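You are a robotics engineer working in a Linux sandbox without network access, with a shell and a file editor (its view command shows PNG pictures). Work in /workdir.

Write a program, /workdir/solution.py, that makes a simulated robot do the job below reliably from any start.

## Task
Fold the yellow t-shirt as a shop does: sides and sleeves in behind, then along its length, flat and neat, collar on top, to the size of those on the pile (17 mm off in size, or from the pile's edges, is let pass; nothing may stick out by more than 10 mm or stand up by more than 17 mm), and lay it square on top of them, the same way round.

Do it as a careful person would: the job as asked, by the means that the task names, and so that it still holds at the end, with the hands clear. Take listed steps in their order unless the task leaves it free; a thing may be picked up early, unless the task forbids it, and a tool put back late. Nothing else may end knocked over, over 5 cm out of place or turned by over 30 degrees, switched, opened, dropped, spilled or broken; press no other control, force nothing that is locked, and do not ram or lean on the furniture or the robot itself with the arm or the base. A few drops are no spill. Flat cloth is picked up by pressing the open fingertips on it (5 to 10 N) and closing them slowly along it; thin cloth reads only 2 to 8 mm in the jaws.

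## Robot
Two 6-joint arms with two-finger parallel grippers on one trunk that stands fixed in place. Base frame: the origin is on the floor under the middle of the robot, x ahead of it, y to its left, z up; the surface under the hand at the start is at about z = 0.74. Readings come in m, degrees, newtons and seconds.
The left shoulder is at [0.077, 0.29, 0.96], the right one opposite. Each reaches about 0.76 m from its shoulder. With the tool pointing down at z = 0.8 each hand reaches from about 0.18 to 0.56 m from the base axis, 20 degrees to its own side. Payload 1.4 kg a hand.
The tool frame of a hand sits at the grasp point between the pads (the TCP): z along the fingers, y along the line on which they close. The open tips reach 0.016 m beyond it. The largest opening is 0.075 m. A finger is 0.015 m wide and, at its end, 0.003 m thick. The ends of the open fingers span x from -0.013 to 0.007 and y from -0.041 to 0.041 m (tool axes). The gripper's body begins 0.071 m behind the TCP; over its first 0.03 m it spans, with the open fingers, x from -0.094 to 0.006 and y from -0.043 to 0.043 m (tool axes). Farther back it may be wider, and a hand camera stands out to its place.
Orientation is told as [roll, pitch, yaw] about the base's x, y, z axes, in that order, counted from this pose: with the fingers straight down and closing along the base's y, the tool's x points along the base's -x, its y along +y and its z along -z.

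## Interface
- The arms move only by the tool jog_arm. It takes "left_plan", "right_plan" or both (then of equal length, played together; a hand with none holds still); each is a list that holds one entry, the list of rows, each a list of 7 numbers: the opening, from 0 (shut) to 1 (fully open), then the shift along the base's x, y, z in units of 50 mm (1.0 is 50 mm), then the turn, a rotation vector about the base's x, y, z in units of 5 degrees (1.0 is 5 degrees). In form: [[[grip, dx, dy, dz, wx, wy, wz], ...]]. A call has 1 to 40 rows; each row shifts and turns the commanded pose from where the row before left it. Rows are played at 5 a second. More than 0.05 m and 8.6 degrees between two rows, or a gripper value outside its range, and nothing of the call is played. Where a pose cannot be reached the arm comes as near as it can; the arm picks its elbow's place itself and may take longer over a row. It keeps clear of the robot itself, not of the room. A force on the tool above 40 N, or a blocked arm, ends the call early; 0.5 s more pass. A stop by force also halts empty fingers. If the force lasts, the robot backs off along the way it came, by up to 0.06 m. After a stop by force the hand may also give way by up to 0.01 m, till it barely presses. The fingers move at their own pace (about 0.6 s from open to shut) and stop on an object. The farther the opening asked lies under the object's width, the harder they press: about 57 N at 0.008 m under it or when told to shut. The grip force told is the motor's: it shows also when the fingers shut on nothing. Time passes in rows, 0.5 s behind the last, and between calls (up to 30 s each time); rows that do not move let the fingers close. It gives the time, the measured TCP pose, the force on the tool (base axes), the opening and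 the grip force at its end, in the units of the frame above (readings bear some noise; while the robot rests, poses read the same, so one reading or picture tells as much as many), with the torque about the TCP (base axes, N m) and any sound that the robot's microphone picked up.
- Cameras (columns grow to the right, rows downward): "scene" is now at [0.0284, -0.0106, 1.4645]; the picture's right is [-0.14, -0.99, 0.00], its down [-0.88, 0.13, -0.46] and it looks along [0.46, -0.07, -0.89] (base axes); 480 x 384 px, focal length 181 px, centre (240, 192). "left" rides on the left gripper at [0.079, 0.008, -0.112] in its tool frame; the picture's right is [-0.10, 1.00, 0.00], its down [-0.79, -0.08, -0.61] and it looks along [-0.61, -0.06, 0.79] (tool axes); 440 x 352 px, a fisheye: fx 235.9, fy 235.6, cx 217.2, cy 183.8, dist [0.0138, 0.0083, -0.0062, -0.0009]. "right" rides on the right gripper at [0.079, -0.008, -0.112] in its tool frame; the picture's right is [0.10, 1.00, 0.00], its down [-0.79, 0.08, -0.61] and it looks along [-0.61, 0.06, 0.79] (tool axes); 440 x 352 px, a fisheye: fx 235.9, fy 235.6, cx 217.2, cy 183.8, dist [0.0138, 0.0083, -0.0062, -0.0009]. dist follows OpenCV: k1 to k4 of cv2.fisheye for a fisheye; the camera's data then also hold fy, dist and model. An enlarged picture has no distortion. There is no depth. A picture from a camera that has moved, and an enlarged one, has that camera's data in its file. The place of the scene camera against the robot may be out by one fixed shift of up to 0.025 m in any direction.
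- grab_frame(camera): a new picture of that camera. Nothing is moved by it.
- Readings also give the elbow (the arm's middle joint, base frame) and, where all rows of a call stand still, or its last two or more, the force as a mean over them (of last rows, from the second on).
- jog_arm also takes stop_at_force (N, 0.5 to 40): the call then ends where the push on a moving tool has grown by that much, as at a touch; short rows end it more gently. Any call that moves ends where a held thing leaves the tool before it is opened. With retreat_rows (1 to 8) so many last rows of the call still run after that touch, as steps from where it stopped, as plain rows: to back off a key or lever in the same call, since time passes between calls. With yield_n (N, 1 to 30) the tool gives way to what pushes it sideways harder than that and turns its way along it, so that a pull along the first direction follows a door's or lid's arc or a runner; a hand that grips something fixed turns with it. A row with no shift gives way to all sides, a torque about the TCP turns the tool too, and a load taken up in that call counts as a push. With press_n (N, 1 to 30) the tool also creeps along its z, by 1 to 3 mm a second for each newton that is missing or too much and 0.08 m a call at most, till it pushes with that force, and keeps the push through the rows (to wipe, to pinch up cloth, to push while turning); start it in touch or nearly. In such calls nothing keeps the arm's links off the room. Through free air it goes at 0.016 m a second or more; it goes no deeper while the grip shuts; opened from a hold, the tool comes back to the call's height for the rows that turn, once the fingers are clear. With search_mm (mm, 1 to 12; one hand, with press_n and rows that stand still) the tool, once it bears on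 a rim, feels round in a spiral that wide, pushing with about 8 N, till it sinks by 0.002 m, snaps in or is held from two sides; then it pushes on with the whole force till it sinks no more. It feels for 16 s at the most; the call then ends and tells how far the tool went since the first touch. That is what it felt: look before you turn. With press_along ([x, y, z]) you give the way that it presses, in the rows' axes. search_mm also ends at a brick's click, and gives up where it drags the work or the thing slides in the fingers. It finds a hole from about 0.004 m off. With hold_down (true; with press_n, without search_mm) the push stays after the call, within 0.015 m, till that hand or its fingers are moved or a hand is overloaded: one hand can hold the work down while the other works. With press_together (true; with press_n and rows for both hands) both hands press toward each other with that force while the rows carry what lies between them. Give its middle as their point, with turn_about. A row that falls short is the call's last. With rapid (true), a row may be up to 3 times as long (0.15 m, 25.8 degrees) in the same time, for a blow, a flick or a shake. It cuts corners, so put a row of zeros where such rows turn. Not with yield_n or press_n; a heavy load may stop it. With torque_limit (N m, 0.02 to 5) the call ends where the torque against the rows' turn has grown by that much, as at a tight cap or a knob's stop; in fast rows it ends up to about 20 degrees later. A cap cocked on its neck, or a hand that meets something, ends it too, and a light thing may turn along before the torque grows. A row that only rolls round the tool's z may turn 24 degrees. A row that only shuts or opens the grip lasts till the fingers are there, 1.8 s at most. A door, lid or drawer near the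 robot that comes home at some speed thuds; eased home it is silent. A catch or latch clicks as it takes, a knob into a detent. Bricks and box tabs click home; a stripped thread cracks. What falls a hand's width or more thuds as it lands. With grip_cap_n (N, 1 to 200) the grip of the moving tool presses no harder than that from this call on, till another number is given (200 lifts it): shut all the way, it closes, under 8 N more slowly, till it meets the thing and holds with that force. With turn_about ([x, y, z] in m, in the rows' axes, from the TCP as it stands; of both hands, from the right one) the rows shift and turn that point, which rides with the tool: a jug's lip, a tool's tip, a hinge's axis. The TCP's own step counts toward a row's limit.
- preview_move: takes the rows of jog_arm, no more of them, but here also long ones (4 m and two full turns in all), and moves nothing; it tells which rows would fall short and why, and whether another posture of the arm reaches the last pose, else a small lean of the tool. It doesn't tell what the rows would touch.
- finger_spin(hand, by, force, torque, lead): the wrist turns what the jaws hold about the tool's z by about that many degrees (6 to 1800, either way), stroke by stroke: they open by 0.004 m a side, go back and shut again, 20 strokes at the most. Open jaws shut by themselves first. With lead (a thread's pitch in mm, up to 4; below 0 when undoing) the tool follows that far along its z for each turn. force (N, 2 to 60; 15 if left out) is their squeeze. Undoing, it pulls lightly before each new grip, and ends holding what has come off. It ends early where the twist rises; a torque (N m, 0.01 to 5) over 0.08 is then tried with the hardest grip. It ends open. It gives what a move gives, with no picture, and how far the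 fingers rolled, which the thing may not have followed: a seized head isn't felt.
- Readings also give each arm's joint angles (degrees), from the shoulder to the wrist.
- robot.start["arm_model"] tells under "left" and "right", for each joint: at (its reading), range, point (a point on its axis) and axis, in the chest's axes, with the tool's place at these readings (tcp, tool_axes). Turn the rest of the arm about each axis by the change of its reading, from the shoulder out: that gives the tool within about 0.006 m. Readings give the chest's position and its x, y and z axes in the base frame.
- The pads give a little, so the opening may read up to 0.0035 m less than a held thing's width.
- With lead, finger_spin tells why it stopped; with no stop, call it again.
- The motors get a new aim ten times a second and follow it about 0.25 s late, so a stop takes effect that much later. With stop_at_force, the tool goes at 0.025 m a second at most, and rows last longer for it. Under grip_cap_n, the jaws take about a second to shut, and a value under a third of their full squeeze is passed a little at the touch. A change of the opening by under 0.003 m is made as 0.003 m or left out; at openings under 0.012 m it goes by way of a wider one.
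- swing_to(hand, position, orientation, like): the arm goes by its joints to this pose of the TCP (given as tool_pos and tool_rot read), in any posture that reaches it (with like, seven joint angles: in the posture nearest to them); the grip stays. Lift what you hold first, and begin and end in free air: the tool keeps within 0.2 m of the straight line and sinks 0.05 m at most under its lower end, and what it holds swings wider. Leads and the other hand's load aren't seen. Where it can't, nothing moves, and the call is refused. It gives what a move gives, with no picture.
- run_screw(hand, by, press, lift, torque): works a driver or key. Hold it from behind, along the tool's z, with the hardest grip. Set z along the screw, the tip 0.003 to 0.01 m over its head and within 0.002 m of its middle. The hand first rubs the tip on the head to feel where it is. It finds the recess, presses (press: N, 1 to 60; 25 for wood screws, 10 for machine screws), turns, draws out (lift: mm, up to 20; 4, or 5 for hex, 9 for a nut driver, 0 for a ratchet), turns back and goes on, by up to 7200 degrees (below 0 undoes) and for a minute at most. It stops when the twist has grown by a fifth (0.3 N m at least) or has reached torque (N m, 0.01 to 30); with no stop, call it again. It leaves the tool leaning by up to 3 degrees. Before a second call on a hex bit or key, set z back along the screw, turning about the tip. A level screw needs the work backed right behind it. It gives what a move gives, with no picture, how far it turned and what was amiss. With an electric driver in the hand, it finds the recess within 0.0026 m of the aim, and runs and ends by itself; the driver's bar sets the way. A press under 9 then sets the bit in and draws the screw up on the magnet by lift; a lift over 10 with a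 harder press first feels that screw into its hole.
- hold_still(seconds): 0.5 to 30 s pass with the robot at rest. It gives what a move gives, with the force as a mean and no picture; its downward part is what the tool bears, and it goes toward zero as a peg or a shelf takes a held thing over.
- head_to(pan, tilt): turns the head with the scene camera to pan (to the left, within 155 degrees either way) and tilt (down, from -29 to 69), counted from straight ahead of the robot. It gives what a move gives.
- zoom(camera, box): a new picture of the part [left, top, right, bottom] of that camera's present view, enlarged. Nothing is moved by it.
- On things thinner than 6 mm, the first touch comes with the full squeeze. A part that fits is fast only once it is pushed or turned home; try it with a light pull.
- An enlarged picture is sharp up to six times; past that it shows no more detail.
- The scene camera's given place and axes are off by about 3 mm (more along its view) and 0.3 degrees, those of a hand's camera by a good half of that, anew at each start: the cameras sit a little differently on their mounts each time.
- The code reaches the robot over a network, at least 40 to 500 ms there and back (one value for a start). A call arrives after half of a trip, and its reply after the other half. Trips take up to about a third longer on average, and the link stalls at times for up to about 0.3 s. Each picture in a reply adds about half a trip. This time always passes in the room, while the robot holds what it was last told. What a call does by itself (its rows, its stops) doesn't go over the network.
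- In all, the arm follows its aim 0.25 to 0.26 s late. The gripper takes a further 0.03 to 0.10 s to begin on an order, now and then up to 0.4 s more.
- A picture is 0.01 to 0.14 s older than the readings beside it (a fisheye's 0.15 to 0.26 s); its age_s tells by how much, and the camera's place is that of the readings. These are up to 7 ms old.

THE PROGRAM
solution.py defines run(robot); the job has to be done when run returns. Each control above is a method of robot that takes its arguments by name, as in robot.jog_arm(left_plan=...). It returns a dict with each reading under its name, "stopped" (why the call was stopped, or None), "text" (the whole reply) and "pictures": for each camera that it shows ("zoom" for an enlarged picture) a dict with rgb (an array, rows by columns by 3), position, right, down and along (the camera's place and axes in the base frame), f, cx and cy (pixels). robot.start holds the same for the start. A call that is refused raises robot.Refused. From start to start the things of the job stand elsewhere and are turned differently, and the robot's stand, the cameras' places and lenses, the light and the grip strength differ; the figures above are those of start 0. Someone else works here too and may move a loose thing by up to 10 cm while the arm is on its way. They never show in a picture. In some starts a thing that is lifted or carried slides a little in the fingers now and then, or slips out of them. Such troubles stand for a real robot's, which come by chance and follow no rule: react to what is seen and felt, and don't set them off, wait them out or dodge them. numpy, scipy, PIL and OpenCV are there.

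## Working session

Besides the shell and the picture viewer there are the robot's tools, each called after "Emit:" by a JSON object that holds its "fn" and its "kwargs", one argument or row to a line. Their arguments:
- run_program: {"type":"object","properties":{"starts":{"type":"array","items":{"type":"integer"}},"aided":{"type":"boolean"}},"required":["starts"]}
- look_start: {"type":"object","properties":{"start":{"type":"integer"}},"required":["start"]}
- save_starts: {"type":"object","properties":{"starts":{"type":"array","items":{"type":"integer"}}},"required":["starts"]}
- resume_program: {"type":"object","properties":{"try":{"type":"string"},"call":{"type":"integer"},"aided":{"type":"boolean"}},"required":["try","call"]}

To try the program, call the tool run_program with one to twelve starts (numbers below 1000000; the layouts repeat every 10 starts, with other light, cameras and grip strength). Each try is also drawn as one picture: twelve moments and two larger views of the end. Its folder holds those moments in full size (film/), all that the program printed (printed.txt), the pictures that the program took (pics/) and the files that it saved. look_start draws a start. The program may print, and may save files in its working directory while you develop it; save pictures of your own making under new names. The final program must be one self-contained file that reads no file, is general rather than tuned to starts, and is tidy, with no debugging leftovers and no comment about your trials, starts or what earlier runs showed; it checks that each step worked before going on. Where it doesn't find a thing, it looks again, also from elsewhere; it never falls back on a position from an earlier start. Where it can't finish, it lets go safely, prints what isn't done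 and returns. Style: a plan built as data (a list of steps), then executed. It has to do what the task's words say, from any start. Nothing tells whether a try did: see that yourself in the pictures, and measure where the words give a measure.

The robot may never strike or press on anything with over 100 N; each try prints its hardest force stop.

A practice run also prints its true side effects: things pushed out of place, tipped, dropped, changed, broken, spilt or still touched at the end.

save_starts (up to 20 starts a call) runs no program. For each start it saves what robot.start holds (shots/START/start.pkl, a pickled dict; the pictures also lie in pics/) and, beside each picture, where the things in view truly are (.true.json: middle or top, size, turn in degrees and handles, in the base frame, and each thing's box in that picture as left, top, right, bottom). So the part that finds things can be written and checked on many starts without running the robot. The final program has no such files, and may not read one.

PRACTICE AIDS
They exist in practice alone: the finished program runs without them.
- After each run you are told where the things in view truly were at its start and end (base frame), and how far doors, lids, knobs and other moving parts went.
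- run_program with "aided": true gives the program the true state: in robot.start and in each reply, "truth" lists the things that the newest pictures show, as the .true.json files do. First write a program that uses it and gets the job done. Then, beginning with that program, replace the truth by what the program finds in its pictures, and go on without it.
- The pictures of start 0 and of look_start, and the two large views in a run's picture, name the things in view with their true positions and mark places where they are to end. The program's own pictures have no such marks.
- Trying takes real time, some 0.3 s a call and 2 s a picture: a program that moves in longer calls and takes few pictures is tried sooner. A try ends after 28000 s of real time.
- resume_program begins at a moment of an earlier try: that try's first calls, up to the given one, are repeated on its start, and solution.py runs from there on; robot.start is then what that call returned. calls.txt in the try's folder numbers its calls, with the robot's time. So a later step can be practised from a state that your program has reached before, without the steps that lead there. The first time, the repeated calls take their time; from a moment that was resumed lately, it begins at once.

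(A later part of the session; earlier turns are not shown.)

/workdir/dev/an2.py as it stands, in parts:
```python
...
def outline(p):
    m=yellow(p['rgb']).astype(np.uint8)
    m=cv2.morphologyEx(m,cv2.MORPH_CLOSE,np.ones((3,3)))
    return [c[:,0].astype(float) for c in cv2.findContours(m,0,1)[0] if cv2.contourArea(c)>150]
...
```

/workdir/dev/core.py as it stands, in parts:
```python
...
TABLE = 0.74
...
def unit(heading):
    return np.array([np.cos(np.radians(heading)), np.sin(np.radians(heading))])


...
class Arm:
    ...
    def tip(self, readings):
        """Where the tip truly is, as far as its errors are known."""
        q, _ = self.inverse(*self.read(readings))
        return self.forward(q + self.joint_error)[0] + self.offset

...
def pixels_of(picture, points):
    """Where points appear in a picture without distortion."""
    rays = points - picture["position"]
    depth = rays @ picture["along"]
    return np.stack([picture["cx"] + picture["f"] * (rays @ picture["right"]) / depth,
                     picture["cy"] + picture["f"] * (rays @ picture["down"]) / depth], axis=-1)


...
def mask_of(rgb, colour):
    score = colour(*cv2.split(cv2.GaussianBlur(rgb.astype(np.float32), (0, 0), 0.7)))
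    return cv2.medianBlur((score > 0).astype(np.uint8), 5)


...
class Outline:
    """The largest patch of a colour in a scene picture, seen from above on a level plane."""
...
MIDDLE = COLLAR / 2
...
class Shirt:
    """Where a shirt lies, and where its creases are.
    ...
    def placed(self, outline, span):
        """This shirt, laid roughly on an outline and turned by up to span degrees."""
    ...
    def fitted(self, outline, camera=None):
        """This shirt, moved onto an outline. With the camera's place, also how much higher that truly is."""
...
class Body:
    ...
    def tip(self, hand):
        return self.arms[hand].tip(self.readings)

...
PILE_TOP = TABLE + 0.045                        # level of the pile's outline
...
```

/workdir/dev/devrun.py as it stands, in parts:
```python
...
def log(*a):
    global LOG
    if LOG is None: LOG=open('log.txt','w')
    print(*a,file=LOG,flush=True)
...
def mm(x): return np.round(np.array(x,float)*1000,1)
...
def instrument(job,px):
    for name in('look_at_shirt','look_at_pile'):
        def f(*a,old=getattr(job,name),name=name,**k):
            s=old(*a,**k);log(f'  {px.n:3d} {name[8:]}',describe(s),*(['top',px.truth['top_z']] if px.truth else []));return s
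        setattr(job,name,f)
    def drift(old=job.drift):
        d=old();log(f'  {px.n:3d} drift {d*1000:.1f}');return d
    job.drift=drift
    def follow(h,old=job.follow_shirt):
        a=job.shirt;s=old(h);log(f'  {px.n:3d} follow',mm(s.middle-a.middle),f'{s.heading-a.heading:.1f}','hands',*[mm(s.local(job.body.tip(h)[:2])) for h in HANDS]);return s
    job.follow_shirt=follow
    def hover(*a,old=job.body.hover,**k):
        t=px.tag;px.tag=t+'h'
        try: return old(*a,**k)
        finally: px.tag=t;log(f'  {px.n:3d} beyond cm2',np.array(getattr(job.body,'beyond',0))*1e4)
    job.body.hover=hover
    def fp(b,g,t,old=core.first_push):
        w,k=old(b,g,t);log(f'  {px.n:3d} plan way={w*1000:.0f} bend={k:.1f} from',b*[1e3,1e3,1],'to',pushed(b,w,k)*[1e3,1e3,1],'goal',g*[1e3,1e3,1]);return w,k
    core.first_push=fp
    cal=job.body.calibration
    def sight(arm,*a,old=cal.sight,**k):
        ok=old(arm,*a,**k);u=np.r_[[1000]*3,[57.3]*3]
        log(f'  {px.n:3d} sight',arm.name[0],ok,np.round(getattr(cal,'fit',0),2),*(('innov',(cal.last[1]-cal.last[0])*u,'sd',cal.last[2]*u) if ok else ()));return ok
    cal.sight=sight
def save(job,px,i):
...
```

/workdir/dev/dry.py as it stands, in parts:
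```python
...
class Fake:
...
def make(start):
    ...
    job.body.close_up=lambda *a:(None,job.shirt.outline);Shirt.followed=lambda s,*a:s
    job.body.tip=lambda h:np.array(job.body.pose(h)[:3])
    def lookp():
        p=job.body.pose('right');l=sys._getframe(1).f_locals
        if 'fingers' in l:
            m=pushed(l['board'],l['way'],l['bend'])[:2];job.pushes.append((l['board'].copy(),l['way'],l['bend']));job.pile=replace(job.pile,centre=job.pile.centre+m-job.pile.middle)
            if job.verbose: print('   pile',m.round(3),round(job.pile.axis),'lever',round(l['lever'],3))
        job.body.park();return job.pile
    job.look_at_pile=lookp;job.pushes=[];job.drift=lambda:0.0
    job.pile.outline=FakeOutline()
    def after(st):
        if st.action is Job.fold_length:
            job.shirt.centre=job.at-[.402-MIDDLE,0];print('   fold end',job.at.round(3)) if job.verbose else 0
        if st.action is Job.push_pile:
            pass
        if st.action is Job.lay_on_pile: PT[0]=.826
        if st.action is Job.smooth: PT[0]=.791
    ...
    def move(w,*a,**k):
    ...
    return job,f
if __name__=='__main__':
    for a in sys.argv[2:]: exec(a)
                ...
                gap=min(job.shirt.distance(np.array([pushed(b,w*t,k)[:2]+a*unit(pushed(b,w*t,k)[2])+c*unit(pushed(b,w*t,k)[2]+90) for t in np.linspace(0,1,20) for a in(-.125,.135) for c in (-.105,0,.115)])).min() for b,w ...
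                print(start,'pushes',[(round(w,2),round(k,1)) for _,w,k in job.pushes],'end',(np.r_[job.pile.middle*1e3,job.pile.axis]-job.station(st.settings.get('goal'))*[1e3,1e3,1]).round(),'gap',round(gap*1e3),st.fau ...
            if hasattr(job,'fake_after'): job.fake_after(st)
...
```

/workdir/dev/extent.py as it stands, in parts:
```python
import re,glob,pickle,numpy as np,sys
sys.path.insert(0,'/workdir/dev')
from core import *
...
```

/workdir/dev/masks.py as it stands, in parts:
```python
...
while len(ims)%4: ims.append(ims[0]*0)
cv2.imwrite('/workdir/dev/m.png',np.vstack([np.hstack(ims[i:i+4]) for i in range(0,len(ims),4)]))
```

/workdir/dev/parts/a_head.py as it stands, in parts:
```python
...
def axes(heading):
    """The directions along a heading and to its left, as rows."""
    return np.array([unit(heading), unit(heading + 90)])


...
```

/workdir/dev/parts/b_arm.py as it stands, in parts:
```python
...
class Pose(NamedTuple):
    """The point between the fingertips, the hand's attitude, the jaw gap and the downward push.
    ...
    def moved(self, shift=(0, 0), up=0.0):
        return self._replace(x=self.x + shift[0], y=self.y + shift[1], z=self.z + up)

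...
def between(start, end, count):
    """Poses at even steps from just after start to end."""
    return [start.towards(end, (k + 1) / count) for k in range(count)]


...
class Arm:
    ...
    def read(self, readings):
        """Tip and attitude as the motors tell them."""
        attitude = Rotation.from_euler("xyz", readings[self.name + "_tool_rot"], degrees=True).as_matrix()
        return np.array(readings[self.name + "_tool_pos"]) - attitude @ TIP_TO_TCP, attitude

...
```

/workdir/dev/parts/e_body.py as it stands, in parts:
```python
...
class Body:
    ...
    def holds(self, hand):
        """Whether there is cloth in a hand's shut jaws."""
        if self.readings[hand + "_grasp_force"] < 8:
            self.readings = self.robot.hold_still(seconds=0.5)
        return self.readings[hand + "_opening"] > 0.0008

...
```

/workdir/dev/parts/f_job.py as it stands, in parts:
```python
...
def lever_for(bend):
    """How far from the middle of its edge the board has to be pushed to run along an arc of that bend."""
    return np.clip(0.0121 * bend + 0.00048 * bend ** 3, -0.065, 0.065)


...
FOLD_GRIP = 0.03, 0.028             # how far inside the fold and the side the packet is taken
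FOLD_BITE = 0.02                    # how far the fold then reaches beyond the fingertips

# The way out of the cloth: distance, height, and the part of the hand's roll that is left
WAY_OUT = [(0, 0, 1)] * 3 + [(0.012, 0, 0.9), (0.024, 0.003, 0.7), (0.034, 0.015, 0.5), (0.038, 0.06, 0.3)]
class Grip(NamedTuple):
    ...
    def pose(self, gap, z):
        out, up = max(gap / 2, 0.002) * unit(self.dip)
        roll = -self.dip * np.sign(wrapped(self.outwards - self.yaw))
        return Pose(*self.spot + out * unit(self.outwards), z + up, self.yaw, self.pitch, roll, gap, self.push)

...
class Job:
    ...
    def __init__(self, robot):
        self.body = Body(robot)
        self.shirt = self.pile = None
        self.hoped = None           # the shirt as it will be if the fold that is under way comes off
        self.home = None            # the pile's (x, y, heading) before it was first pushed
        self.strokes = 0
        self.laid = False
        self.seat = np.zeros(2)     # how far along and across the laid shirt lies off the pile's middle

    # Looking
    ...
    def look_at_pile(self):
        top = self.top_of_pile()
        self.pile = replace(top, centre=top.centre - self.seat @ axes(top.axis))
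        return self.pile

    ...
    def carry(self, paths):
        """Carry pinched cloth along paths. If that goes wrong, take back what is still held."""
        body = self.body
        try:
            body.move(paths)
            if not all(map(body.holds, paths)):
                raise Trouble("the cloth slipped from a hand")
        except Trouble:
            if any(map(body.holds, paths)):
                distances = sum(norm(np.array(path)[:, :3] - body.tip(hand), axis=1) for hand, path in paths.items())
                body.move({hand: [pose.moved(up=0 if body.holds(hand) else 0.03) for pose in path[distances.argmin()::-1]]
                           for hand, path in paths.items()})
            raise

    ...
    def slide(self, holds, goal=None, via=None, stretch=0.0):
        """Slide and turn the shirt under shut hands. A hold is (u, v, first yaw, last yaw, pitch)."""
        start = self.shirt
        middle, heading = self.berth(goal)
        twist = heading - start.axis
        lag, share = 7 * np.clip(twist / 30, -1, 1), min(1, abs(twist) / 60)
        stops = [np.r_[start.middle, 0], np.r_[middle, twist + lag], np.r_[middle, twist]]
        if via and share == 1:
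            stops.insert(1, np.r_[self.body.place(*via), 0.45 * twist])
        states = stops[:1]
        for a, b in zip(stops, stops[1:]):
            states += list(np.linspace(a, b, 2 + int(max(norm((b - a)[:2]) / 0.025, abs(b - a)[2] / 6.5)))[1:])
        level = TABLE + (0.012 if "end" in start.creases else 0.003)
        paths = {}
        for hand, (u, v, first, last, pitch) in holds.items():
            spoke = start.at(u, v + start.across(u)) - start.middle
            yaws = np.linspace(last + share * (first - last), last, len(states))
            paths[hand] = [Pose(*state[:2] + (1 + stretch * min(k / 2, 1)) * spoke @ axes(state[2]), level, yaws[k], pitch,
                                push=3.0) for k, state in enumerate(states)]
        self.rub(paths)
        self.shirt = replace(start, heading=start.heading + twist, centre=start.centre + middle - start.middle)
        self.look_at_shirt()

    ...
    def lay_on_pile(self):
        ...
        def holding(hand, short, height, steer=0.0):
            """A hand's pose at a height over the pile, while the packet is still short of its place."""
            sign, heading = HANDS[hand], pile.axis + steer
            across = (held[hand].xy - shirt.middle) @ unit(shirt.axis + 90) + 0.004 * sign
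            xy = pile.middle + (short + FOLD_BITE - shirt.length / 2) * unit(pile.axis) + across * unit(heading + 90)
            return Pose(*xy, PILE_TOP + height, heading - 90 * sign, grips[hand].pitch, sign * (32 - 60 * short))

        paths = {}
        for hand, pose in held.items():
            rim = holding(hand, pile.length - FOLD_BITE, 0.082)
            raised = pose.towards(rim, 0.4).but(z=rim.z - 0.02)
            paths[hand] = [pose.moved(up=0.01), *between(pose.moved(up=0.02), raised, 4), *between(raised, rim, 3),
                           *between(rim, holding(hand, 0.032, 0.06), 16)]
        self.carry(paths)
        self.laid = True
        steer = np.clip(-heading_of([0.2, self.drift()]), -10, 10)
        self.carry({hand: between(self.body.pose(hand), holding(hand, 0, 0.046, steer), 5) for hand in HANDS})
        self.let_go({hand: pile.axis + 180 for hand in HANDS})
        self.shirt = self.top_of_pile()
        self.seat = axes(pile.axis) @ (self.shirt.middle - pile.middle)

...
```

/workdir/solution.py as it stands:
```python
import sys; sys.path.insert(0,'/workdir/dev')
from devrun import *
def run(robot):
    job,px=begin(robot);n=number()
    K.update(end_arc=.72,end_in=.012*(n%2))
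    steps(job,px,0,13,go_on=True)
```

```bash
cd /workdir; python - <<'E'
def sub(p,pairs):
    s=open(p).read()
    for a,b in pairs:
        assert s.count(a)==1,(a,s.count(a));s=s.replace(a,b)
    open(p,'w').write(s)
sub('dev/parts/f_job.py',[
('''        self.strokes = 0
        self.laid = False
        self.seat = np.zeros(2)     # how far along and across the laid shirt lies off the pile's middle
''','''        self.seat = None            # how far along and across the laid shirt lies off the pile's middle
        self.strokes = 0

    @property
    def laid(self):
        return self.seat is not None
'''),
('''        self.pile = replace(top, centre=top.centre - self.seat @ axes(top.axis))
''','''        self.pile = replace(top, centre=top.centre - self.seat @ axes(top.axis)) if self.laid else top
'''),
('''                           *between(rim, holding(hand, 0.032, 0.06), 16)]
        self.carry(paths)
        self.laid = True
''','''                           *between(rim, holding(hand, STEERED_WAY, 0.06), 16)]
        self.carry(paths)
        self.seat = np.array([STEERED_WAY, 0])
'''),
('''FOLD_BITE = 0.02                    # how far the fold then reaches beyond the fingertips
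''','''FOLD_BITE = 0.02                    # how far the fold then reaches beyond the fingertips
STEERED_WAY = 0.032                 # the last part of the pull, which is steered by sight
'''),
('''                body.move({hand: [pose.moved(up=0 if body.holds(hand) else 0.03) for pose in path[distances.argmin()::-1]]
                           for hand, path in paths.items()})
''','''                back = {hand: path[distances.argmin()::-1] for hand, path in paths.items()}
                body.move({hand: path if body.holds(hand) else [pose.moved(up=0.03) for pose in path]
                           for hand, path in back.items()})
'''),
('''            yaws = np.linspace(last + share * (first - last), last, len(states))
            paths[hand] = [Pose(*state[:2] + (1 + stretch * min(k / 2, 1)) * spoke @ axes(state[2]), level, yaws[k], pitch,
                                push=3.0) for k, state in enumerate(states)]
''','''            spots = [state[:2] + (1 + stretch * min(k / 2, 1)) * spoke @ axes(state[2]) for k, state in enumerate(states)]
            yaws = np.linspace(last + share * (first - last), last, len(states))
            paths[hand] = [Pose(*spot, level, yaw, pitch, push=3.0) for spot, yaw in zip(spots, yaws)]
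'''),
('''            spots = [state[:2] + (1 + stretch * min(k / 2, 1)) * spoke @ axes(state[2]) for k, state in enumerate(states)]
''','''            spots = [state[:2] + (1 + stretch * min(k / 2, 1)) * spoke @ axes(state[2])
                     for k, state in enumerate(states)]
'''),
])
sub('dev/dry.py',[("    job.look_at_pile=lookp;","    job.top_of_pile=lambda:job.pile\n    job.look_at_pile=lookp;"),("[(round(w,2),round(k,1)) for","[(float(round(w,2)),float(round(k,1))) for"),("'lever',round(l['lever'],3))","'lever',round(lever_for(l['bend']),3))")])
s=open('dev/devrun.py').read()
s=s.replace("""finally: px.tag=t;log(f'  {px.n:3d} beyond cm2',np.array(getattr(job.body,'beyond',0))*1e4)""","finally: px.tag=t")
a=s.index("        ok=old(arm,*a,**k);u=");b=s.index("    cal.sight=sight")
s=s[:a]+"        b=arm.tip(a[0]);old(arm,*a,**k);log(f'  {px.n:3d} sight',arm.name[0],mm(arm.tip(a[0])-b))\n"+s[b:]
s=s.replace("for name in('look_at_shirt','look_at_pile'):","for name in('look_at_shirt','look_at_pile','top_of_pile')[:2]:")
open('dev/devrun.py','w').write(s)
E
python dev/build.py; awk 'length>120{print FILENAME": "FNR": "length}' dev/parts/*.py; python dev/dry.py 'range(10)' 2>&1 | tail -40
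```

```text
0 pushes [(0.19, -0.2), (0.19, -0.2)] end [4. 1. 2.] gap 36 None
0 pushes [(-0.19, -0.2), (-0.19, -0.2)] end [-0.  0.  0.] gap 9 None
1 pushes [(0.16, -0.4), (0.16, -0.2)] end [-8. -1. -3.] gap 48 None
1 pushes [(-0.16, -0.3), (-0.16, -0.3)] end [ 1.  0. -0.] gap 9 None
2 pushes [(0.2, -0.3), (0.2, -0.4)] end [4. 1. 2.] gap 36 None
2 pushes [(-0.2, -0.4), (-0.2, -0.4)] end [-0.  0.  0.] gap 9 None
3 pushes [(0.17, 3.7), (0.14, -1.8)] end [ 0. -0.  0.] gap 20 None
3 pushes [(-0.14, -1.7), (-0.17, 3.7)] end [-0.  0.  0.] gap -8 None
4 pushes [(0.18, 3.1), (0.17, -1.5)] end [ 0. -0.  0.] gap 26 None
4 pushes [(-0.17, -1.5), (-0.18, 3.1)] end [-0.  0.  0.] gap 5 None
5 pushes [(0.16, 0.6), (0.17, 0.5)] end [5. 1. 2.] gap 35 None
5 pushes [(-0.16, 0.6), (-0.17, 0.6)] end [-1.  0.  0.] gap 7 None
6 pushes [(0.19, 3.7), (0.18, -2.6)] end [ 0. -0.  0.] gap 16 None
6 pushes [(-0.18, -2.6), (-0.19, 3.7)] end [-0.  0.  0.] gap 1 None
7 pushes [(0.16, 3.7), (-0.04, -1.7), (0.15, 3.7), (0.15, -3.4)] end [0. 0. 0.] gap 8 None
7 pushes [(-0.12, -3.7), (-0.14, 3.7), (-0.14, 3.7)] end [-5. -3.  5.] gap -11 None
8 pushes [(0.19, 0.3), (0.19, 0.4)] end [-6. -1. -2.] gap 46 None
8 pushes [(-0.19, 0.3), (-0.19, 0.3)] end [ 1.  0. -0.] gap 8 None
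9 pushes [(0.21, -0.8), (0.21, -0.7)] end [-2. -1. -1.] gap 45 None
9 pushes [(-0.21, -0.8), (-0.21, -0.8)] end [ 0.  0. -0.] gap 7 None
turn the shirt across the table : rplate=27#5 llean=-30#0 rlean=-23#0
smooth the shirt : rpile=35#1 llean=-15#4 rlean=-24#4
fold the near side in : 
draw the shirt nearer : 
fold the far side in : llean=-2#0
turn the collar towards the robot : lJ6=9#0 rtable=30#0 rlean=-39#0
fold the shoulders over to the hem : lplate=26#0 ltable=22#0 rplate=26#0 rpile=13#3 rtable=26#0 llean=-20#1 rlean=-18#1
make room for the pile : ltable=26#0 rpile=19#1 rtable=14#0 llean=-18#0 rlean=-24#0
push the pile in front of the shirt : rpile=10#9 rJ4=12#1 rlean=-11#6
line the shirt up with the pile : ltable=24#8 rtable=12#0 llean=-18#8 rlean=-26#0
pull the shirt onto the pile : lplate=21#1 lpile=20#0 rpile=15#5 rtable=35#5 rlean=-7#5
push the pile back into its place : rpile=24#5 rJ6=6#9 rlean=-11#7
time 227.6
```

```bash
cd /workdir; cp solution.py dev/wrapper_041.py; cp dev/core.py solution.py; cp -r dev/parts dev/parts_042
```

```text
(no output)
```

Emit:
{"fn": "run_program", "kwargs": {
  "starts": [1120,1121,1122,1123,1124,1125,1126,1127,1128,1129,1133,1137]
}}

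```text
start 1120: the program ran to its end; ended at 280 s after 123 calls; force stops 0; side effects: none; picture: runs/042_start1120/film.png
truly, at the start (base frame, m): yellow t-shirt middle [0.549, -0.022, 0.742], its own corners (two of the hem, then the upper outer ends) [[0.32, -0.191, 0.742], [0.316, 0.142, 0.742], [0.661, 0.232, 0.743], [0.667, -0.273, 0.743]], the middle of its top edge [0.752, -0.019, 0.742], 100% lying open; folded green t-shirt middle [0.484, -0.418, 0.78], turned -74.0 degrees; folded blue t-shirt middle [0.493, -0.406, 0.759], turned -76.0 degrees; linen board middle [0.488, -0.412, 0.744], turned -75.0 degrees
truly, at the end (base frame, m): yellow t-shirt middle [0.468, -0.428, 0.803], its own corners (two of the hem, then the upper outer ends) [[0.549, -0.371, 0.801], [0.554, -0.407, 0.803], [0.489, -0.472, 0.799], [0.451, -0.385, 0.799]], the middle of its top edge [0.569, -0.388, 0.793], 27% lying open; folded green t-shirt middle [0.476, -0.42, 0.78], turned -68.0 degrees; folded blue t-shirt middle [0.485, -0.412, 0.759], turned -70.0 degrees; linen board middle [0.481, -0.413, 0.744], turned -69.0 degrees
The shirt lies folded on the pile.

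start 1121: the program ran to its end; ended at 245 s after 137 calls; force stops 0; side effects: none; picture: runs/042_start1121/film.png
truly, at the start (base frame, m): yellow t-shirt middle [0.525, 0.045, 0.742], its own corners (two of the hem, then the upper outer ends) [[0.255, -0.048, 0.742], [0.351, 0.271, 0.742], [0.707, 0.254, 0.743], [0.563, -0.229, 0.743]], the middle of its top edge [0.719, -0.013, 0.742], 100% lying open; folded green t-shirt middle [0.436, -0.369, 0.78], turned -77.0 degrees; folded blue t-shirt middle [0.446, -0.356, 0.759], turned -79.0 degrees; linen board middle [0.44, -0.363, 0.744], turned -78.0 degrees
truly, at the end (base frame, m): yellow t-shirt middle [0.44, -0.365, 0.803], its own corners (two of the hem, then the upper outer ends) [[0.54, -0.323, 0.802], [0.554, -0.349, 0.802], [0.436, -0.417, 0.799], [0.418, -0.325, 0.805]], the middle of its top edge [0.536, -0.344, 0.803], 27% lying open; folded green t-shirt middle [0.452, -0.364, 0.78], turned -75.0 degrees; folded blue t-shirt middle [0.462, -0.351, 0.759], turned -78.0 degrees; linen board middle [0.456, -0.357, 0.744], turned -76.0 degrees
The shirt lies folded on the pile.

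start 1122: the program ran to its end; ended at 275 s after 122 calls; force stops 0; side effects: none; picture: runs/042_start1122/film.png
truly, at the start (base frame, m): yellow t-shirt middle [0.525, 0.061, 0.742], its own corners (two of the hem, then the upper outer ends) [[0.25, -0.014, 0.742], [0.366, 0.298, 0.742], [0.721, 0.257, 0.743], [0.544, -0.216, 0.743]], the middle of its top edge [0.715, -0.01, 0.742], 100% lying open
truly, at the end (base frame, m): yellow t-shirt middle [0.491, -0.443, 0.804], its own corners (two of the hem, then the upper outer ends) [[0.566, -0.398, 0.802], [0.573, -0.416, 0.801], [0.504, -0.504, 0.8], [0.502, -0.382, 0.8]], the middle of its top edge [0.592, -0.402, 0.792], 27% lying open; folded green t-shirt middle [0.49, -0.44, 0.78], turned -67.0 degrees; folded blue t-shirt middle [0.508, -0.428, 0.759], turned -69.0 degrees; linen board middle [0.505, -0.428, 0.744], turned -67.0 degrees
The shirt lies folded on the pile.

start 1123: the program ran to its end; ended at 217 s after 122 calls; force stops 0; side effects: none; picture: runs/042_start1123/film.png
truly, at the start (base frame, m): yellow t-shirt middle [0.497, 0.123, 0.742], its own corners (two of the hem, then the upper outer ends) [[0.274, -0.055, 0.742], [0.257, 0.278, 0.742], [0.599, 0.381, 0.743], [0.625, -0.123, 0.743]], the middle of its top edge [0.7, 0.134, 0.742], 100% lying open; folded green t-shirt middle [0.45, -0.359, 0.78], turned -103.0 degrees; folded blue t-shirt middle [0.46, -0.36, 0.759], turned -105.0 degrees; linen board middle [0.456, -0.356, 0.744], turned -104.0 degrees
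truly, at the end (base frame, m): yellow t-shirt middle [0.446, -0.358, 0.804], its own corners (two of the hem, then the upper outer ends) [[0.538, -0.36, 0.802], [0.54, -0.386, 0.8], [0.429, -0.398, 0.8], [0.47, -0.334, 0.8]], the middle of its top edge [0.55, -0.387, 0.796], 26% lying open; folded green t-shirt middle [0.446, -0.353, 0.78], turned -99.0 degrees; folded blue t-shirt middle [0.462, -0.358, 0.759], turned -102.0 degrees; linen board middle [0.459, -0.351, 0.744], turned -100.0 degrees
The shirt lies folded on the pile.

start 1124: the program ran to its end; ended at 240 s after 121 calls; force stops 0; side effects: none; picture: runs/042_start1124/film.png
truly, at the start (base frame, m): yellow t-shirt middle [0.497, 0.01, 0.742], its own corners (two of the hem, then the upper outer ends) [[0.29, -0.186, 0.742], [0.245, 0.144, 0.742], [0.577, 0.275, 0.743], [0.645, -0.225, 0.743]], the middle of its top edge [0.698, 0.037, 0.742], 100% lying open; folded green t-shirt middle [0.469, -0.4, 0.78], turned -98.0 degrees; folded blue t-shirt middle [0.479, -0.404, 0.759], turned -100.0 degrees; linen board middle [0.475, -0.396, 0.744], turned -99.0 degrees
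truly, at the end (base frame, m): yellow t-shirt middle [0.468, -0.398, 0.803], its own corners (two of the hem, then the upper outer ends) [[0.568, -0.385, 0.8], [0.563, -0.423, 0.8], [0.445, -0.466, 0.799], [0.48, -0.386, 0.797]], the middle of its top edge [0.572, -0.412, 0.797], 26% lying open; folded green t-shirt middle [0.482, -0.397, 0.78], turned -97.0 degrees; folded blue t-shirt middle [0.492, -0.401, 0.759], turned -100.0 degrees; linen board middle [0.488, -0.393, 0.744], turned -98.0 degrees
The shirt lies folded on the pile.

start 1125: the program ran to its end; ended at 302 s after 137 calls; force stops 0; side effects: none; picture: runs/042_start1125/film.png
truly, at the start (base frame, m): yellow t-shirt middle [0.465, 0.05, 0.742], its own corners (two of the hem, then the upper outer ends) [[0.186, -0.008, 0.742], [0.32, 0.296, 0.742], [0.671, 0.235, 0.743], [0.468, -0.227, 0.743]], the middle of its top edge [0.65, -0.031, 0.742], 100% lying open; folded green t-shirt middle [0.433, -0.383, 0.78], turned -89.0 degrees; folded blue t-shirt middle [0.443, -0.379, 0.759], turned -91.0 degrees; linen board middle [0.438, -0.378, 0.744], turned -90.0 degrees
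truly, at the end (base frame, m): yellow t-shirt middle [0.427, -0.389, 0.803], its own corners (two of the hem, then the upper outer ends) [[0.521, -0.38, 0.801], [0.523, -0.404, 0.8], [0.424, -0.436, 0.8], [0.425, -0.33, 0.8]], the middle of its top edge [0.534, -0.378, 0.797], 26% lying open; folded green t-shirt middle [0.438, -0.386, 0.78], turned -86.0 degrees; folded blue t-shirt middle [0.451, -0.379, 0.759], turned -88.0 degrees; linen board middle [0.444, -0.381, 0.744], turned -87.0 degrees
The shirt lies folded on the pile.

start 1126: the program ran to its end; ended at 264 s after 122 calls; force stops 0; side effects: none; picture: runs/042_start1126/film.png
truly, at the start (base frame, m): yellow t-shirt middle [0.473, 0.041, 0.742], its own corners (two of the hem, then the upper outer ends) [[0.267, -0.157, 0.742], [0.22, 0.173, 0.742], [0.551, 0.307, 0.743], [0.622, -0.193, 0.743]], the middle of its top edge [0.674, 0.07, 0.742], 100% lying open; folded green t-shirt middle [0.513, -0.392, 0.78], turned -93.0 degrees; folded blue t-shirt middle [0.523, -0.392, 0.759], turned -96.0 degrees; linen board middle [0.519, -0.388, 0.744], turned -94.0 degrees
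truly, at the end (base frame, m): yellow t-shirt middle [0.519, -0.394, 0.804], its own corners (two of the hem, then the upper outer ends) [[0.62, -0.378, 0.801], [0.617, -0.407, 0.8], [0.514, -0.458, 0.799], [0.526, -0.336, 0.799]], the middle of its top edge [0.627, -0.39, 0.801], 27% lying open; folded green t-shirt middle [0.527, -0.392, 0.78], turned -89.0 degrees; folded blue t-shirt middle [0.542, -0.389, 0.759], turned -91.0 degrees; linen board middle [0.537, -0.389, 0.744], turned -90.0 degrees
The shirt lies folded on the pile.

start 1127: the program ran to its end; ended at 353 s after 153 calls; force stops 0; side effects: none; picture: runs/042_start1127/film.png
truly, at the start (base frame, m): yellow t-shirt middle [0.481, 0.055, 0.742], its own corners (two of the hem, then the upper outer ends) [[0.239, -0.095, 0.742], [0.262, 0.237, 0.742], [0.613, 0.298, 0.743], [0.578, -0.205, 0.743]], the middle of its top edge [0.683, 0.04, 0.742], 100% lying open; folded green t-shirt middle [0.473, -0.44, 0.78], turned -120.0 degrees; folded blue t-shirt middle [0.482, -0.436, 0.759], turned -122.0 degrees; linen board middle [0.48, -0.438, 0.744], turned -121.0 degrees
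truly, at the end (base frame, m): yellow t-shirt middle [0.468, -0.419, 0.804], its own corners (two of the hem, then the upper outer ends) [[0.543, -0.452, 0.801], [0.541, -0.47, 0.807], [0.449, -0.457, 0.8], [0.516, -0.38, 0.8]], the middle of its top edge [0.563, -0.463, 0.792], 26% lying open; folded green t-shirt middle [0.478, -0.415, 0.78], turned -114.0 degrees; folded blue t-shirt middle [0.487, -0.412, 0.759], turned -117.0 degrees; linen board middle [0.483, -0.418, 0.744], turned -115.0 degrees
The shirt lies folded on the pile.

start 1128: the program ran to its end; ended at 250 s after 138 calls; force stops 0; side effects: none; picture: runs/042_start1128/film.png
truly, at the start (base frame, m): yellow t-shirt middle [0.513, 0.041, 0.742], its own corners (two of the hem, then the upper outer ends) [[0.239, -0.039, 0.742], [0.35, 0.275, 0.742], [0.705, 0.24, 0.743], [0.537, -0.235, 0.743]], the middle of its top edge [0.704, -0.027, 0.742], 100% lying open; folded green t-shirt middle [0.412, -0.434, 0.78], turned -89.0 degrees; folded blue t-shirt middle [0.422, -0.43, 0.759], turned -92.0 degrees; linen board middle [0.417, -0.429, 0.744], turned -91.0 degrees
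truly, at the end (base frame, m): yellow t-shirt middle [0.375, -0.433, 0.803], its own corners (two of the hem, then the upper outer ends) [[0.46, -0.424, 0.8], [0.459, -0.473, 0.8], [0.374, -0.47, 0.8], [0.399, -0.381, 0.799]], the middle of its top edge [0.489, -0.432, 0.792], 28% lying open; folded green t-shirt middle [0.399, -0.432, 0.78], turned -86.0 degrees; folded blue t-shirt middle [0.414, -0.426, 0.759], turned -89.0 degrees; linen board middle [0.407, -0.426, 0.744], turned -88.0 degrees
Giving up: the shirt does not lie square on the pile. Not done: pull the shirt onto the pile.

start 1129: the program ran to its end; ended at 276 s after 147 calls; force stops 0; side effects: none; picture: runs/042_start1129/film.png
truly, at the start (base frame, m): yellow t-shirt middle [0.549, 0.052, 0.742], its own corners (two of the hem, then the upper outer ends) [[0.401, -0.193, 0.742], [0.27, 0.113, 0.742], [0.555, 0.329, 0.743], [0.753, -0.135, 0.743]], the middle of its top edge [0.735, 0.131, 0.742], 100% lying open; folded green t-shirt middle [0.514, -0.449, 0.78], turned -63.0 degrees; folded blue t-shirt middle [0.52, -0.445, 0.759], turned -65.0 degrees; linen board middle [0.516, -0.442, 0.744], turned -64.0 degrees
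truly, at the end (base frame, m): yellow t-shirt middle [0.528, -0.447, 0.803], its own corners (two of the hem, then the upper outer ends) [[0.615, -0.4, 0.801], [0.624, -0.43, 0.801], [0.536, -0.503, 0.8], [0.534, -0.396, 0.8]], the middle of its top edge [0.629, -0.408, 0.797], 27% lying open; folded green t-shirt middle [0.535, -0.443, 0.78], turned -66.0 degrees; folded blue t-shirt middle [0.542, -0.436, 0.759], turned -68.0 degrees; linen board middle [0.537, -0.436, 0.744], turned -67.0 degrees
The shirt lies folded on the pile.

start 1133: the program ran to its end; ended at 222 s after 123 calls; force stops 0; side effects: none; picture: runs/042_start1133/film.png
truly, at the start (base frame, m): yellow t-shirt middle [0.497, 0.123, 0.742], its own corners (two of the hem, then the upper outer ends) [[0.274, -0.055, 0.742], [0.257, 0.278, 0.742], [0.599, 0.381, 0.743], [0.625, -0.123, 0.743]], the middle of its top edge [0.7, 0.134, 0.742], 100% lying open; folded green t-shirt middle [0.45, -0.359, 0.78], turned -103.0 degrees; folded blue t-shirt middle [0.46, -0.36, 0.759], turned -105.0 degrees; linen board middle [0.456, -0.356, 0.744], turned -104.0 degrees
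truly, at the end (base frame, m): yellow t-shirt middle [0.457, -0.362, 0.803], its own corners (two of the hem, then the upper outer ends) [[0.556, -0.362, 0.801], [0.552, -0.396, 0.8], [0.432, -0.409, 0.799], [0.464, -0.345, 0.799]], the middle of its top edge [0.561, -0.381, 0.797], 26% lying open; folded green t-shirt middle [0.456, -0.359, 0.78], turned -100.0 degrees; folded blue t-shirt middle [0.472, -0.362, 0.759], turned -102.0 degrees; linen board middle [0.469, -0.356, 0.744], turned -100.0 degrees
The shirt lies folded on the pile.

start 1137: the program ran to its end; ended at 290 s after 145 calls; force stops 0; side effects: none; picture: runs/042_start1137/film.png
truly, at the start (base frame, m): yellow t-shirt middle [0.481, 0.055, 0.742], its own corners (two of the hem, then the upper outer ends) [[0.239, -0.095, 0.742], [0.262, 0.237, 0.742], [0.613, 0.298, 0.743], [0.578, -0.205, 0.743]], the middle of its top edge [0.683, 0.04, 0.742], 100% lying open
truly, at the end (base frame, m): yellow t-shirt middle [0.462, -0.42, 0.804], its own corners (two of the hem, then the upper outer ends) [[0.548, -0.441, 0.803], [0.542, -0.467, 0.801], [0.436, -0.439, 0.8], [0.501, -0.362, 0.801]], the middle of its top edge [0.563, -0.46, 0.79], 27% lying open; folded green t-shirt middle [0.46, -0.414, 0.78], turned -109.0 degrees; folded blue t-shirt middle [0.478, -0.415, 0.759], turned -111.0 degrees; linen board middle [0.479, -0.416, 0.744], turned -110.0 degrees
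The shirt lies folded on the pile.
```

```bash
cd /workdir; ls runs/042_start1128 runs/042_start1128/pics | head -70 | tr '\n' ' '; echo; ls runs/042_start1128/pics | tail -12; tail -42 runs/042_start1128/calls.txt | cut -c1-150; cat runs/042_start1128/pics/$(ls runs/042_start1128/pics | grep zoom.json | tail -1); cmp solution.py dev/core.py
```

```text
runs/042_start1128: calls.txt film film.png pics printed.txt solution.py  runs/042_start1128/pics: 000_left.json 000_left.png 000_right.json 000_right.png 000_scene.json 000_scene.png 003_scene.json 003_scene.png 004_zoom.json 004_zoom.png 005_scene.json 005_scene.png 006_zoom.json 006_zoom.png 007_scene.json 007_scene.png 008_zoom.json 008_zoom.png 011_zoom.json 011_zoom.png 012_left.json 012_left.png 013_right.json 013_right.png 017_scene.json 017_scene.png 018_zoom.json 018_zoom.png 021_zoom.json 021_zoom.png 022_left.json 022_left.png 023_right.json 023_right.png 027_scene.json 027_scene.png 028_zoom.json 028_zoom.png 030_zoom.json 030_zoom.png 031_right.json 031_right.png 032_left.json 032_left.png 035_zoom.json 035_zoom.png 041_scene.json 041_scene.png 042_zoom.json 042_zoom.png 044_zoom.json 044_zoom.png 045_left.json 045_left.png 046_right.json 046_right.png 051_scene.json 051_scene.png 052_zoom.json 052_zoom.png 054_zoom.json 
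155_zoom.json
155_zoom.png
156_scene.json
156_scene.png
157_zoom.json
157_zoom.png
159_zoom.json
159_zoom.png
163_scene.json
163_scene.png
164_zoom.json
164_zoom.png
97 174.6 s zoom
98 175.0 s grab_frame
99 175.2 s zoom
100 175.7 s grab_frame
101 175.9 s zoom
102 180.4 s jog_arm
103 180.5 s zoom
104 180.7 s grab_frame
105 180.9 s grab_frame
106 185.1 s jog_arm
107 190.7 s jog_arm
108 190.9 s zoom
109 192.6 s jog_arm
110 194.8 s jog_arm
111 199.0 s jog_arm
112 199.1 s grab_frame
113 199.3 s zoom
114 200.9 s jog_arm
115 201.0 s grab_frame
116 201.1 s zoom
117 205.6 s jog_arm
118 205.7 s zoom
119 214.1 s jog_arm
120 217.9 s jog_arm
121 218.0 s grab_frame
122 218.2 s zoom
123 218.5 s grab_frame
124 218.7 s zoom
125 222.8 s jog_arm
126 222.9 s zoom
127 229.6 s jog_arm
128 233.7 s jog_arm
129 233.8 s grab_frame
130 233.9 s zoom
131 234.3 s grab_frame
132 234.5 s zoom
133 238.9 s jog_arm
134 239.0 s zoom
135 245.7 s jog_arm
136 249.3 s jog_arm
137 249.4 s grab_frame
138 249.6 s zoom
{"position": [0.036, 0.0, 1.4706], "right": [0.0005, -1.0, 0.0], "down": [-0.8487, -0.0004, -0.5288], "along": [0.5288, 0.0003, -0.8487], "f": 1055.7, "cx": -372.9, "cy": 120.4, "age_s": 0.054}
```

View /workdir/runs/042_start1128/film.png

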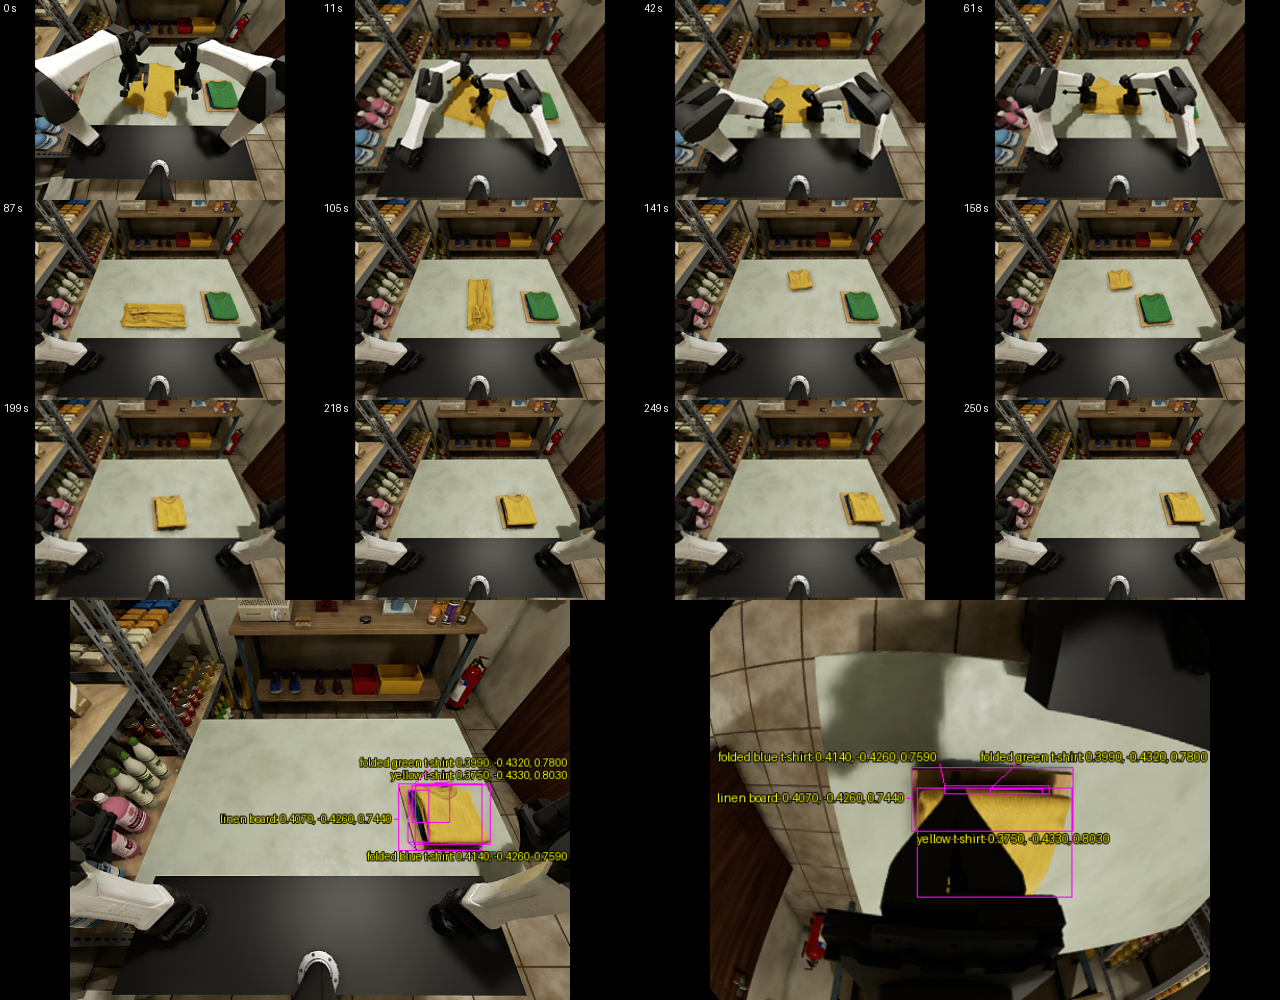

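```bash
cd /workdir; cat > dev/after.py <<'E'
# analysis of runs from their pics/ folder alone
import re,glob,json,pickle,numpy as np,sys,os
sys.path.insert(0,'/workdir/dev')
from core import *
np.set_printoptions(precision=0,suppress=True,linewidth=220)
def load(f,rise=0):
    p={k:np.array(v) if isinstance(v,list) else v for k,v in json.load(open(f[:-4]+'.json')).items()};p['rgb']=cv2.imread(f)[...,::-1].copy();p['position']=p['position']+[0,0,rise];p['file']=f;return p
def packet(O,h):
    return Shirt(np.zeros(2),h,{"left":(.09,.09),"right":(.09,.09),"end":(MIDDLE,MIDDLE)}).placed(O,30).fitted(O)[0]
def pics(d):
    Z=sorted(f for f in glob.glob(d+'/pics/*_zoom.png'));n=lambda f:int(os.path.basename(f)[:3])
    p=load(Z[0]);O=Outline(p,yellow,(.1,-.5),(.95,.6),TABLE+.003,.001)
    _,rise=Shirt(np.zeros(2),0.).placed(O,180).fitted(O,p['position'])
    sv=[os.path.exists(d+f'/pics/{n(f)-1:03d}_scene.png') for f in Z]
    P=[load(f,rise) for f in Z]
    isg=[i for i in range(len(Z)) if sv[i] and mask_of(P[i]['rgb'][::3,::3],green).mean()>.25]
    k=isg[-1];j=next(i for i in range(k+2,len(Z)) if sv[i])
    return dict(P=P,pile=P[k],shirt=P[k+1],hover=P[k+2],drift=P[j-1],laid=P[j],last=P[-1],sv=sv,k=k)
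def analyse(d):
    f=d+'/after.pkl'
    if os.path.exists(f): return pickle.load(open(f,'rb'))
    S=pics(d);c=np.array([.39,-.056])
    pile=packet(Outline(S['pile'],green,c-.22,c+.22,PILE_TOP,.001),10)
    c2=np.array([.685,0]);shirt=packet(Outline(S['shirt'],yellow,c2-.2,c2+.2,TABLE+.018,.001),10)
    laid=packet(Outline(S['laid'],deep_yellow,c-.22,c+.22,PILE_TOP+.028,.001),10)
    r=dict(pile=pile,shirt=shirt,laid=laid,pics={k:S[k] for k in('pile','shirt','hover','drift','laid','last')})
    pickle.dump(r,open(f,'wb'));return r
def ortho(p,c,h,level,a=(-.15,.15),b=(-.135,.135),s=1.3,lab=''):
    U,V=np.meshgrid(np.arange(a[1],a[0],-.001/s),np.arange(b[1],b[0],-.001/s),indexing='ij')
    xy=c+U[...,None]*unit(h)+V[...,None]*unit(h+90)
    px=(pixels_of(p,np.dstack([xy,np.full(U.shape,level)]))-.5).astype('f4')
    im=cv2.remap(p['rgb'],px,None,cv2.INTER_CUBIC)[...,::-1].copy()
    cv2.putText(im,lab,(4,16),0,.55,(0,0,0),3);cv2.putText(im,lab,(4,16),0,.55,(255,255,255),1)
    return im,lambda q:tuple(np.round(((np.array([b[1],a[1]])-(axes(h)@(q-c))[::-1])*1000*s)).astype(int))
def sheet(ims,cols):
    h=max(i.shape[0] for i in ims);w=max(i.shape[1] for i in ims);M=np.zeros((-(-len(ims)//cols)*h,cols*w,3),np.uint8)
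    for k,im in enumerate(ims): M[k//cols*h:k//cols*h+im.shape[0],k%cols*w:k%cols*w+im.shape[1]]=im
    cv2.imwrite('/workdir/dev/m.png',M)
def ext(O,c,h):
    a,b=axes(h)@(O.points-c).T;return np.r_[a.min(),a.max(),b.min(),b.max()]*1e3
if __name__=='__main__':
    from multiprocessing import Pool
    D=sorted(sum((glob.glob(a) for a in sys.argv[2:]),[]));A=Pool(6).map(analyse,D);R=[];ims=[]
    for d,r in zip(D,A):
        p,s,y=r['pile'],r['shirt'],r['laid'];o=ext(y.outline,y.middle,y.axis);o0=ext(s.outline,s.middle,s.axis)
        row=np.r_[ext(y.outline,p.middle,p.axis)-ext(p.outline,p.middle,p.axis),o[1]-o[0],o[3]-o[2],axes(p.axis)@(y.middle-p.middle)*1e3,y.axis-p.axis,o0[1]-o0[0],o0[3]-o0[2],s.length*1e3,axes(p.axis)@(s.middle-p.middle)*1e3,s.axis-p.axis];R.append(row)
        print(d[5:8],d[-4:],'edges n/f/r/l',row[:4],'LW',row[4:6],'seat',row[6:9],'before LW',row[9:12],'at',row[12:])
        w=sys.argv[1]
        if w=='shirt': im,_=ortho(r['pics'][w],s.middle,s.axis,TABLE+.025,lab=d[-4:])
        else:
            im,f=ortho(r['pics'][w],p.middle,p.axis,PILE_TOP+.03,lab=d[-4:],**(dict(a=(-.15,.2)) if w=='drift' else {}))
            for q in p.outline.points[::14]: cv2.circle(im,f(q),1,(255,0,255),-1)
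        ims.append(im)
    R=np.array(R);np.set_printoptions(precision=1);print(R.mean(0),R.std(0),sep='\n');sheet(ims,4)
E
time python dev/after.py laid 'runs/042*'
```

```text
042 1120 edges n/f/r/l [  0. -11. -13.  -3.] LW [215. 189.] seat [-5. -5. -3.] before LW [221. 182. 221.] at [307.   5.   1.]
042 1121 edges n/f/r/l [ 2. -8. -4.  6.] LW [212. 192.] seat [ 1. -1.  1.] before LW [221. 183. 221.] at [305.  22.  -1.]
042 1122 edges n/f/r/l [-5. -6. -4. -6.] LW [219. 180.] seat [-8. -5. -1.] before LW [233. 179. 227.] at [310.   2.  -2.]
042 1123 edges n/f/r/l [  4.  -5. -12.  -2.] LW [214. 187.] seat [-1. -4. -4.] before LW [227. 187. 222.] at [302.   1.  -0.]
042 1124 edges n/f/r/l [ -0. -12.  -7.   1.] LW [211. 191.] seat [-5. -2. -1.] before LW [221. 189. 217.] at [312.   5.  -1.]
042 1125 edges n/f/r/l [ 0. -5. -7.  0.] LW [218. 189.] seat [-4. -2. -0.] before LW [227. 184. 216.] at [305.   3.   0.]
042 1126 edges n/f/r/l [ -2. -10.  -4.   4.] LW [217. 190.] seat [-4. -0.  1.] before LW [230. 183. 220.] at [308.   4.   1.]
042 1127 edges n/f/r/l [  1.  -4. -14.  -5.] LW [217. 191.] seat [-3. -7. -3.] before LW [228. 182. 223.] at [315.   4.  -4.]
042 1128 edges n/f/r/l [-21. -16.  -8.   4.] LW [218. 183.] seat [-17.  -2.  -5.] before LW [227. 188. 225.] at [315.  17.   1.]
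042 1129 edges n/f/r/l [ 1. -5. -3.  4.] LW [218. 188.] seat [-1.  0.  0.] before LW [220. 187. 219.] at [306.  13.   4.]
042 1133 edges n/f/r/l [  5.  -5. -10.   2.] LW [213. 194.] seat [ 1. -2. -1.] before LW [223. 190. 217.] at [308.   4.   0.]
042 1137 edges n/f/r/l [ 2. -7. -8. -6.] LW [209. 183.] seat [-5. -4. -3.] before LW [226. 184. 219.] at [307.   2.  -5.]
[ -1.1  -7.9  -7.8  -0.1 215.1 188.   -4.2  -2.9  -1.6 225.3 184.9 220.7 308.4   6.9  -0.5]
[6.5 3.5 3.7 4.2 3.  4.  4.7 1.9 1.8 3.9 3.1 3.2 3.9 6.3 2.2]
real	0m15.061s
user	0m15.720s
sys	0m10.595s
```

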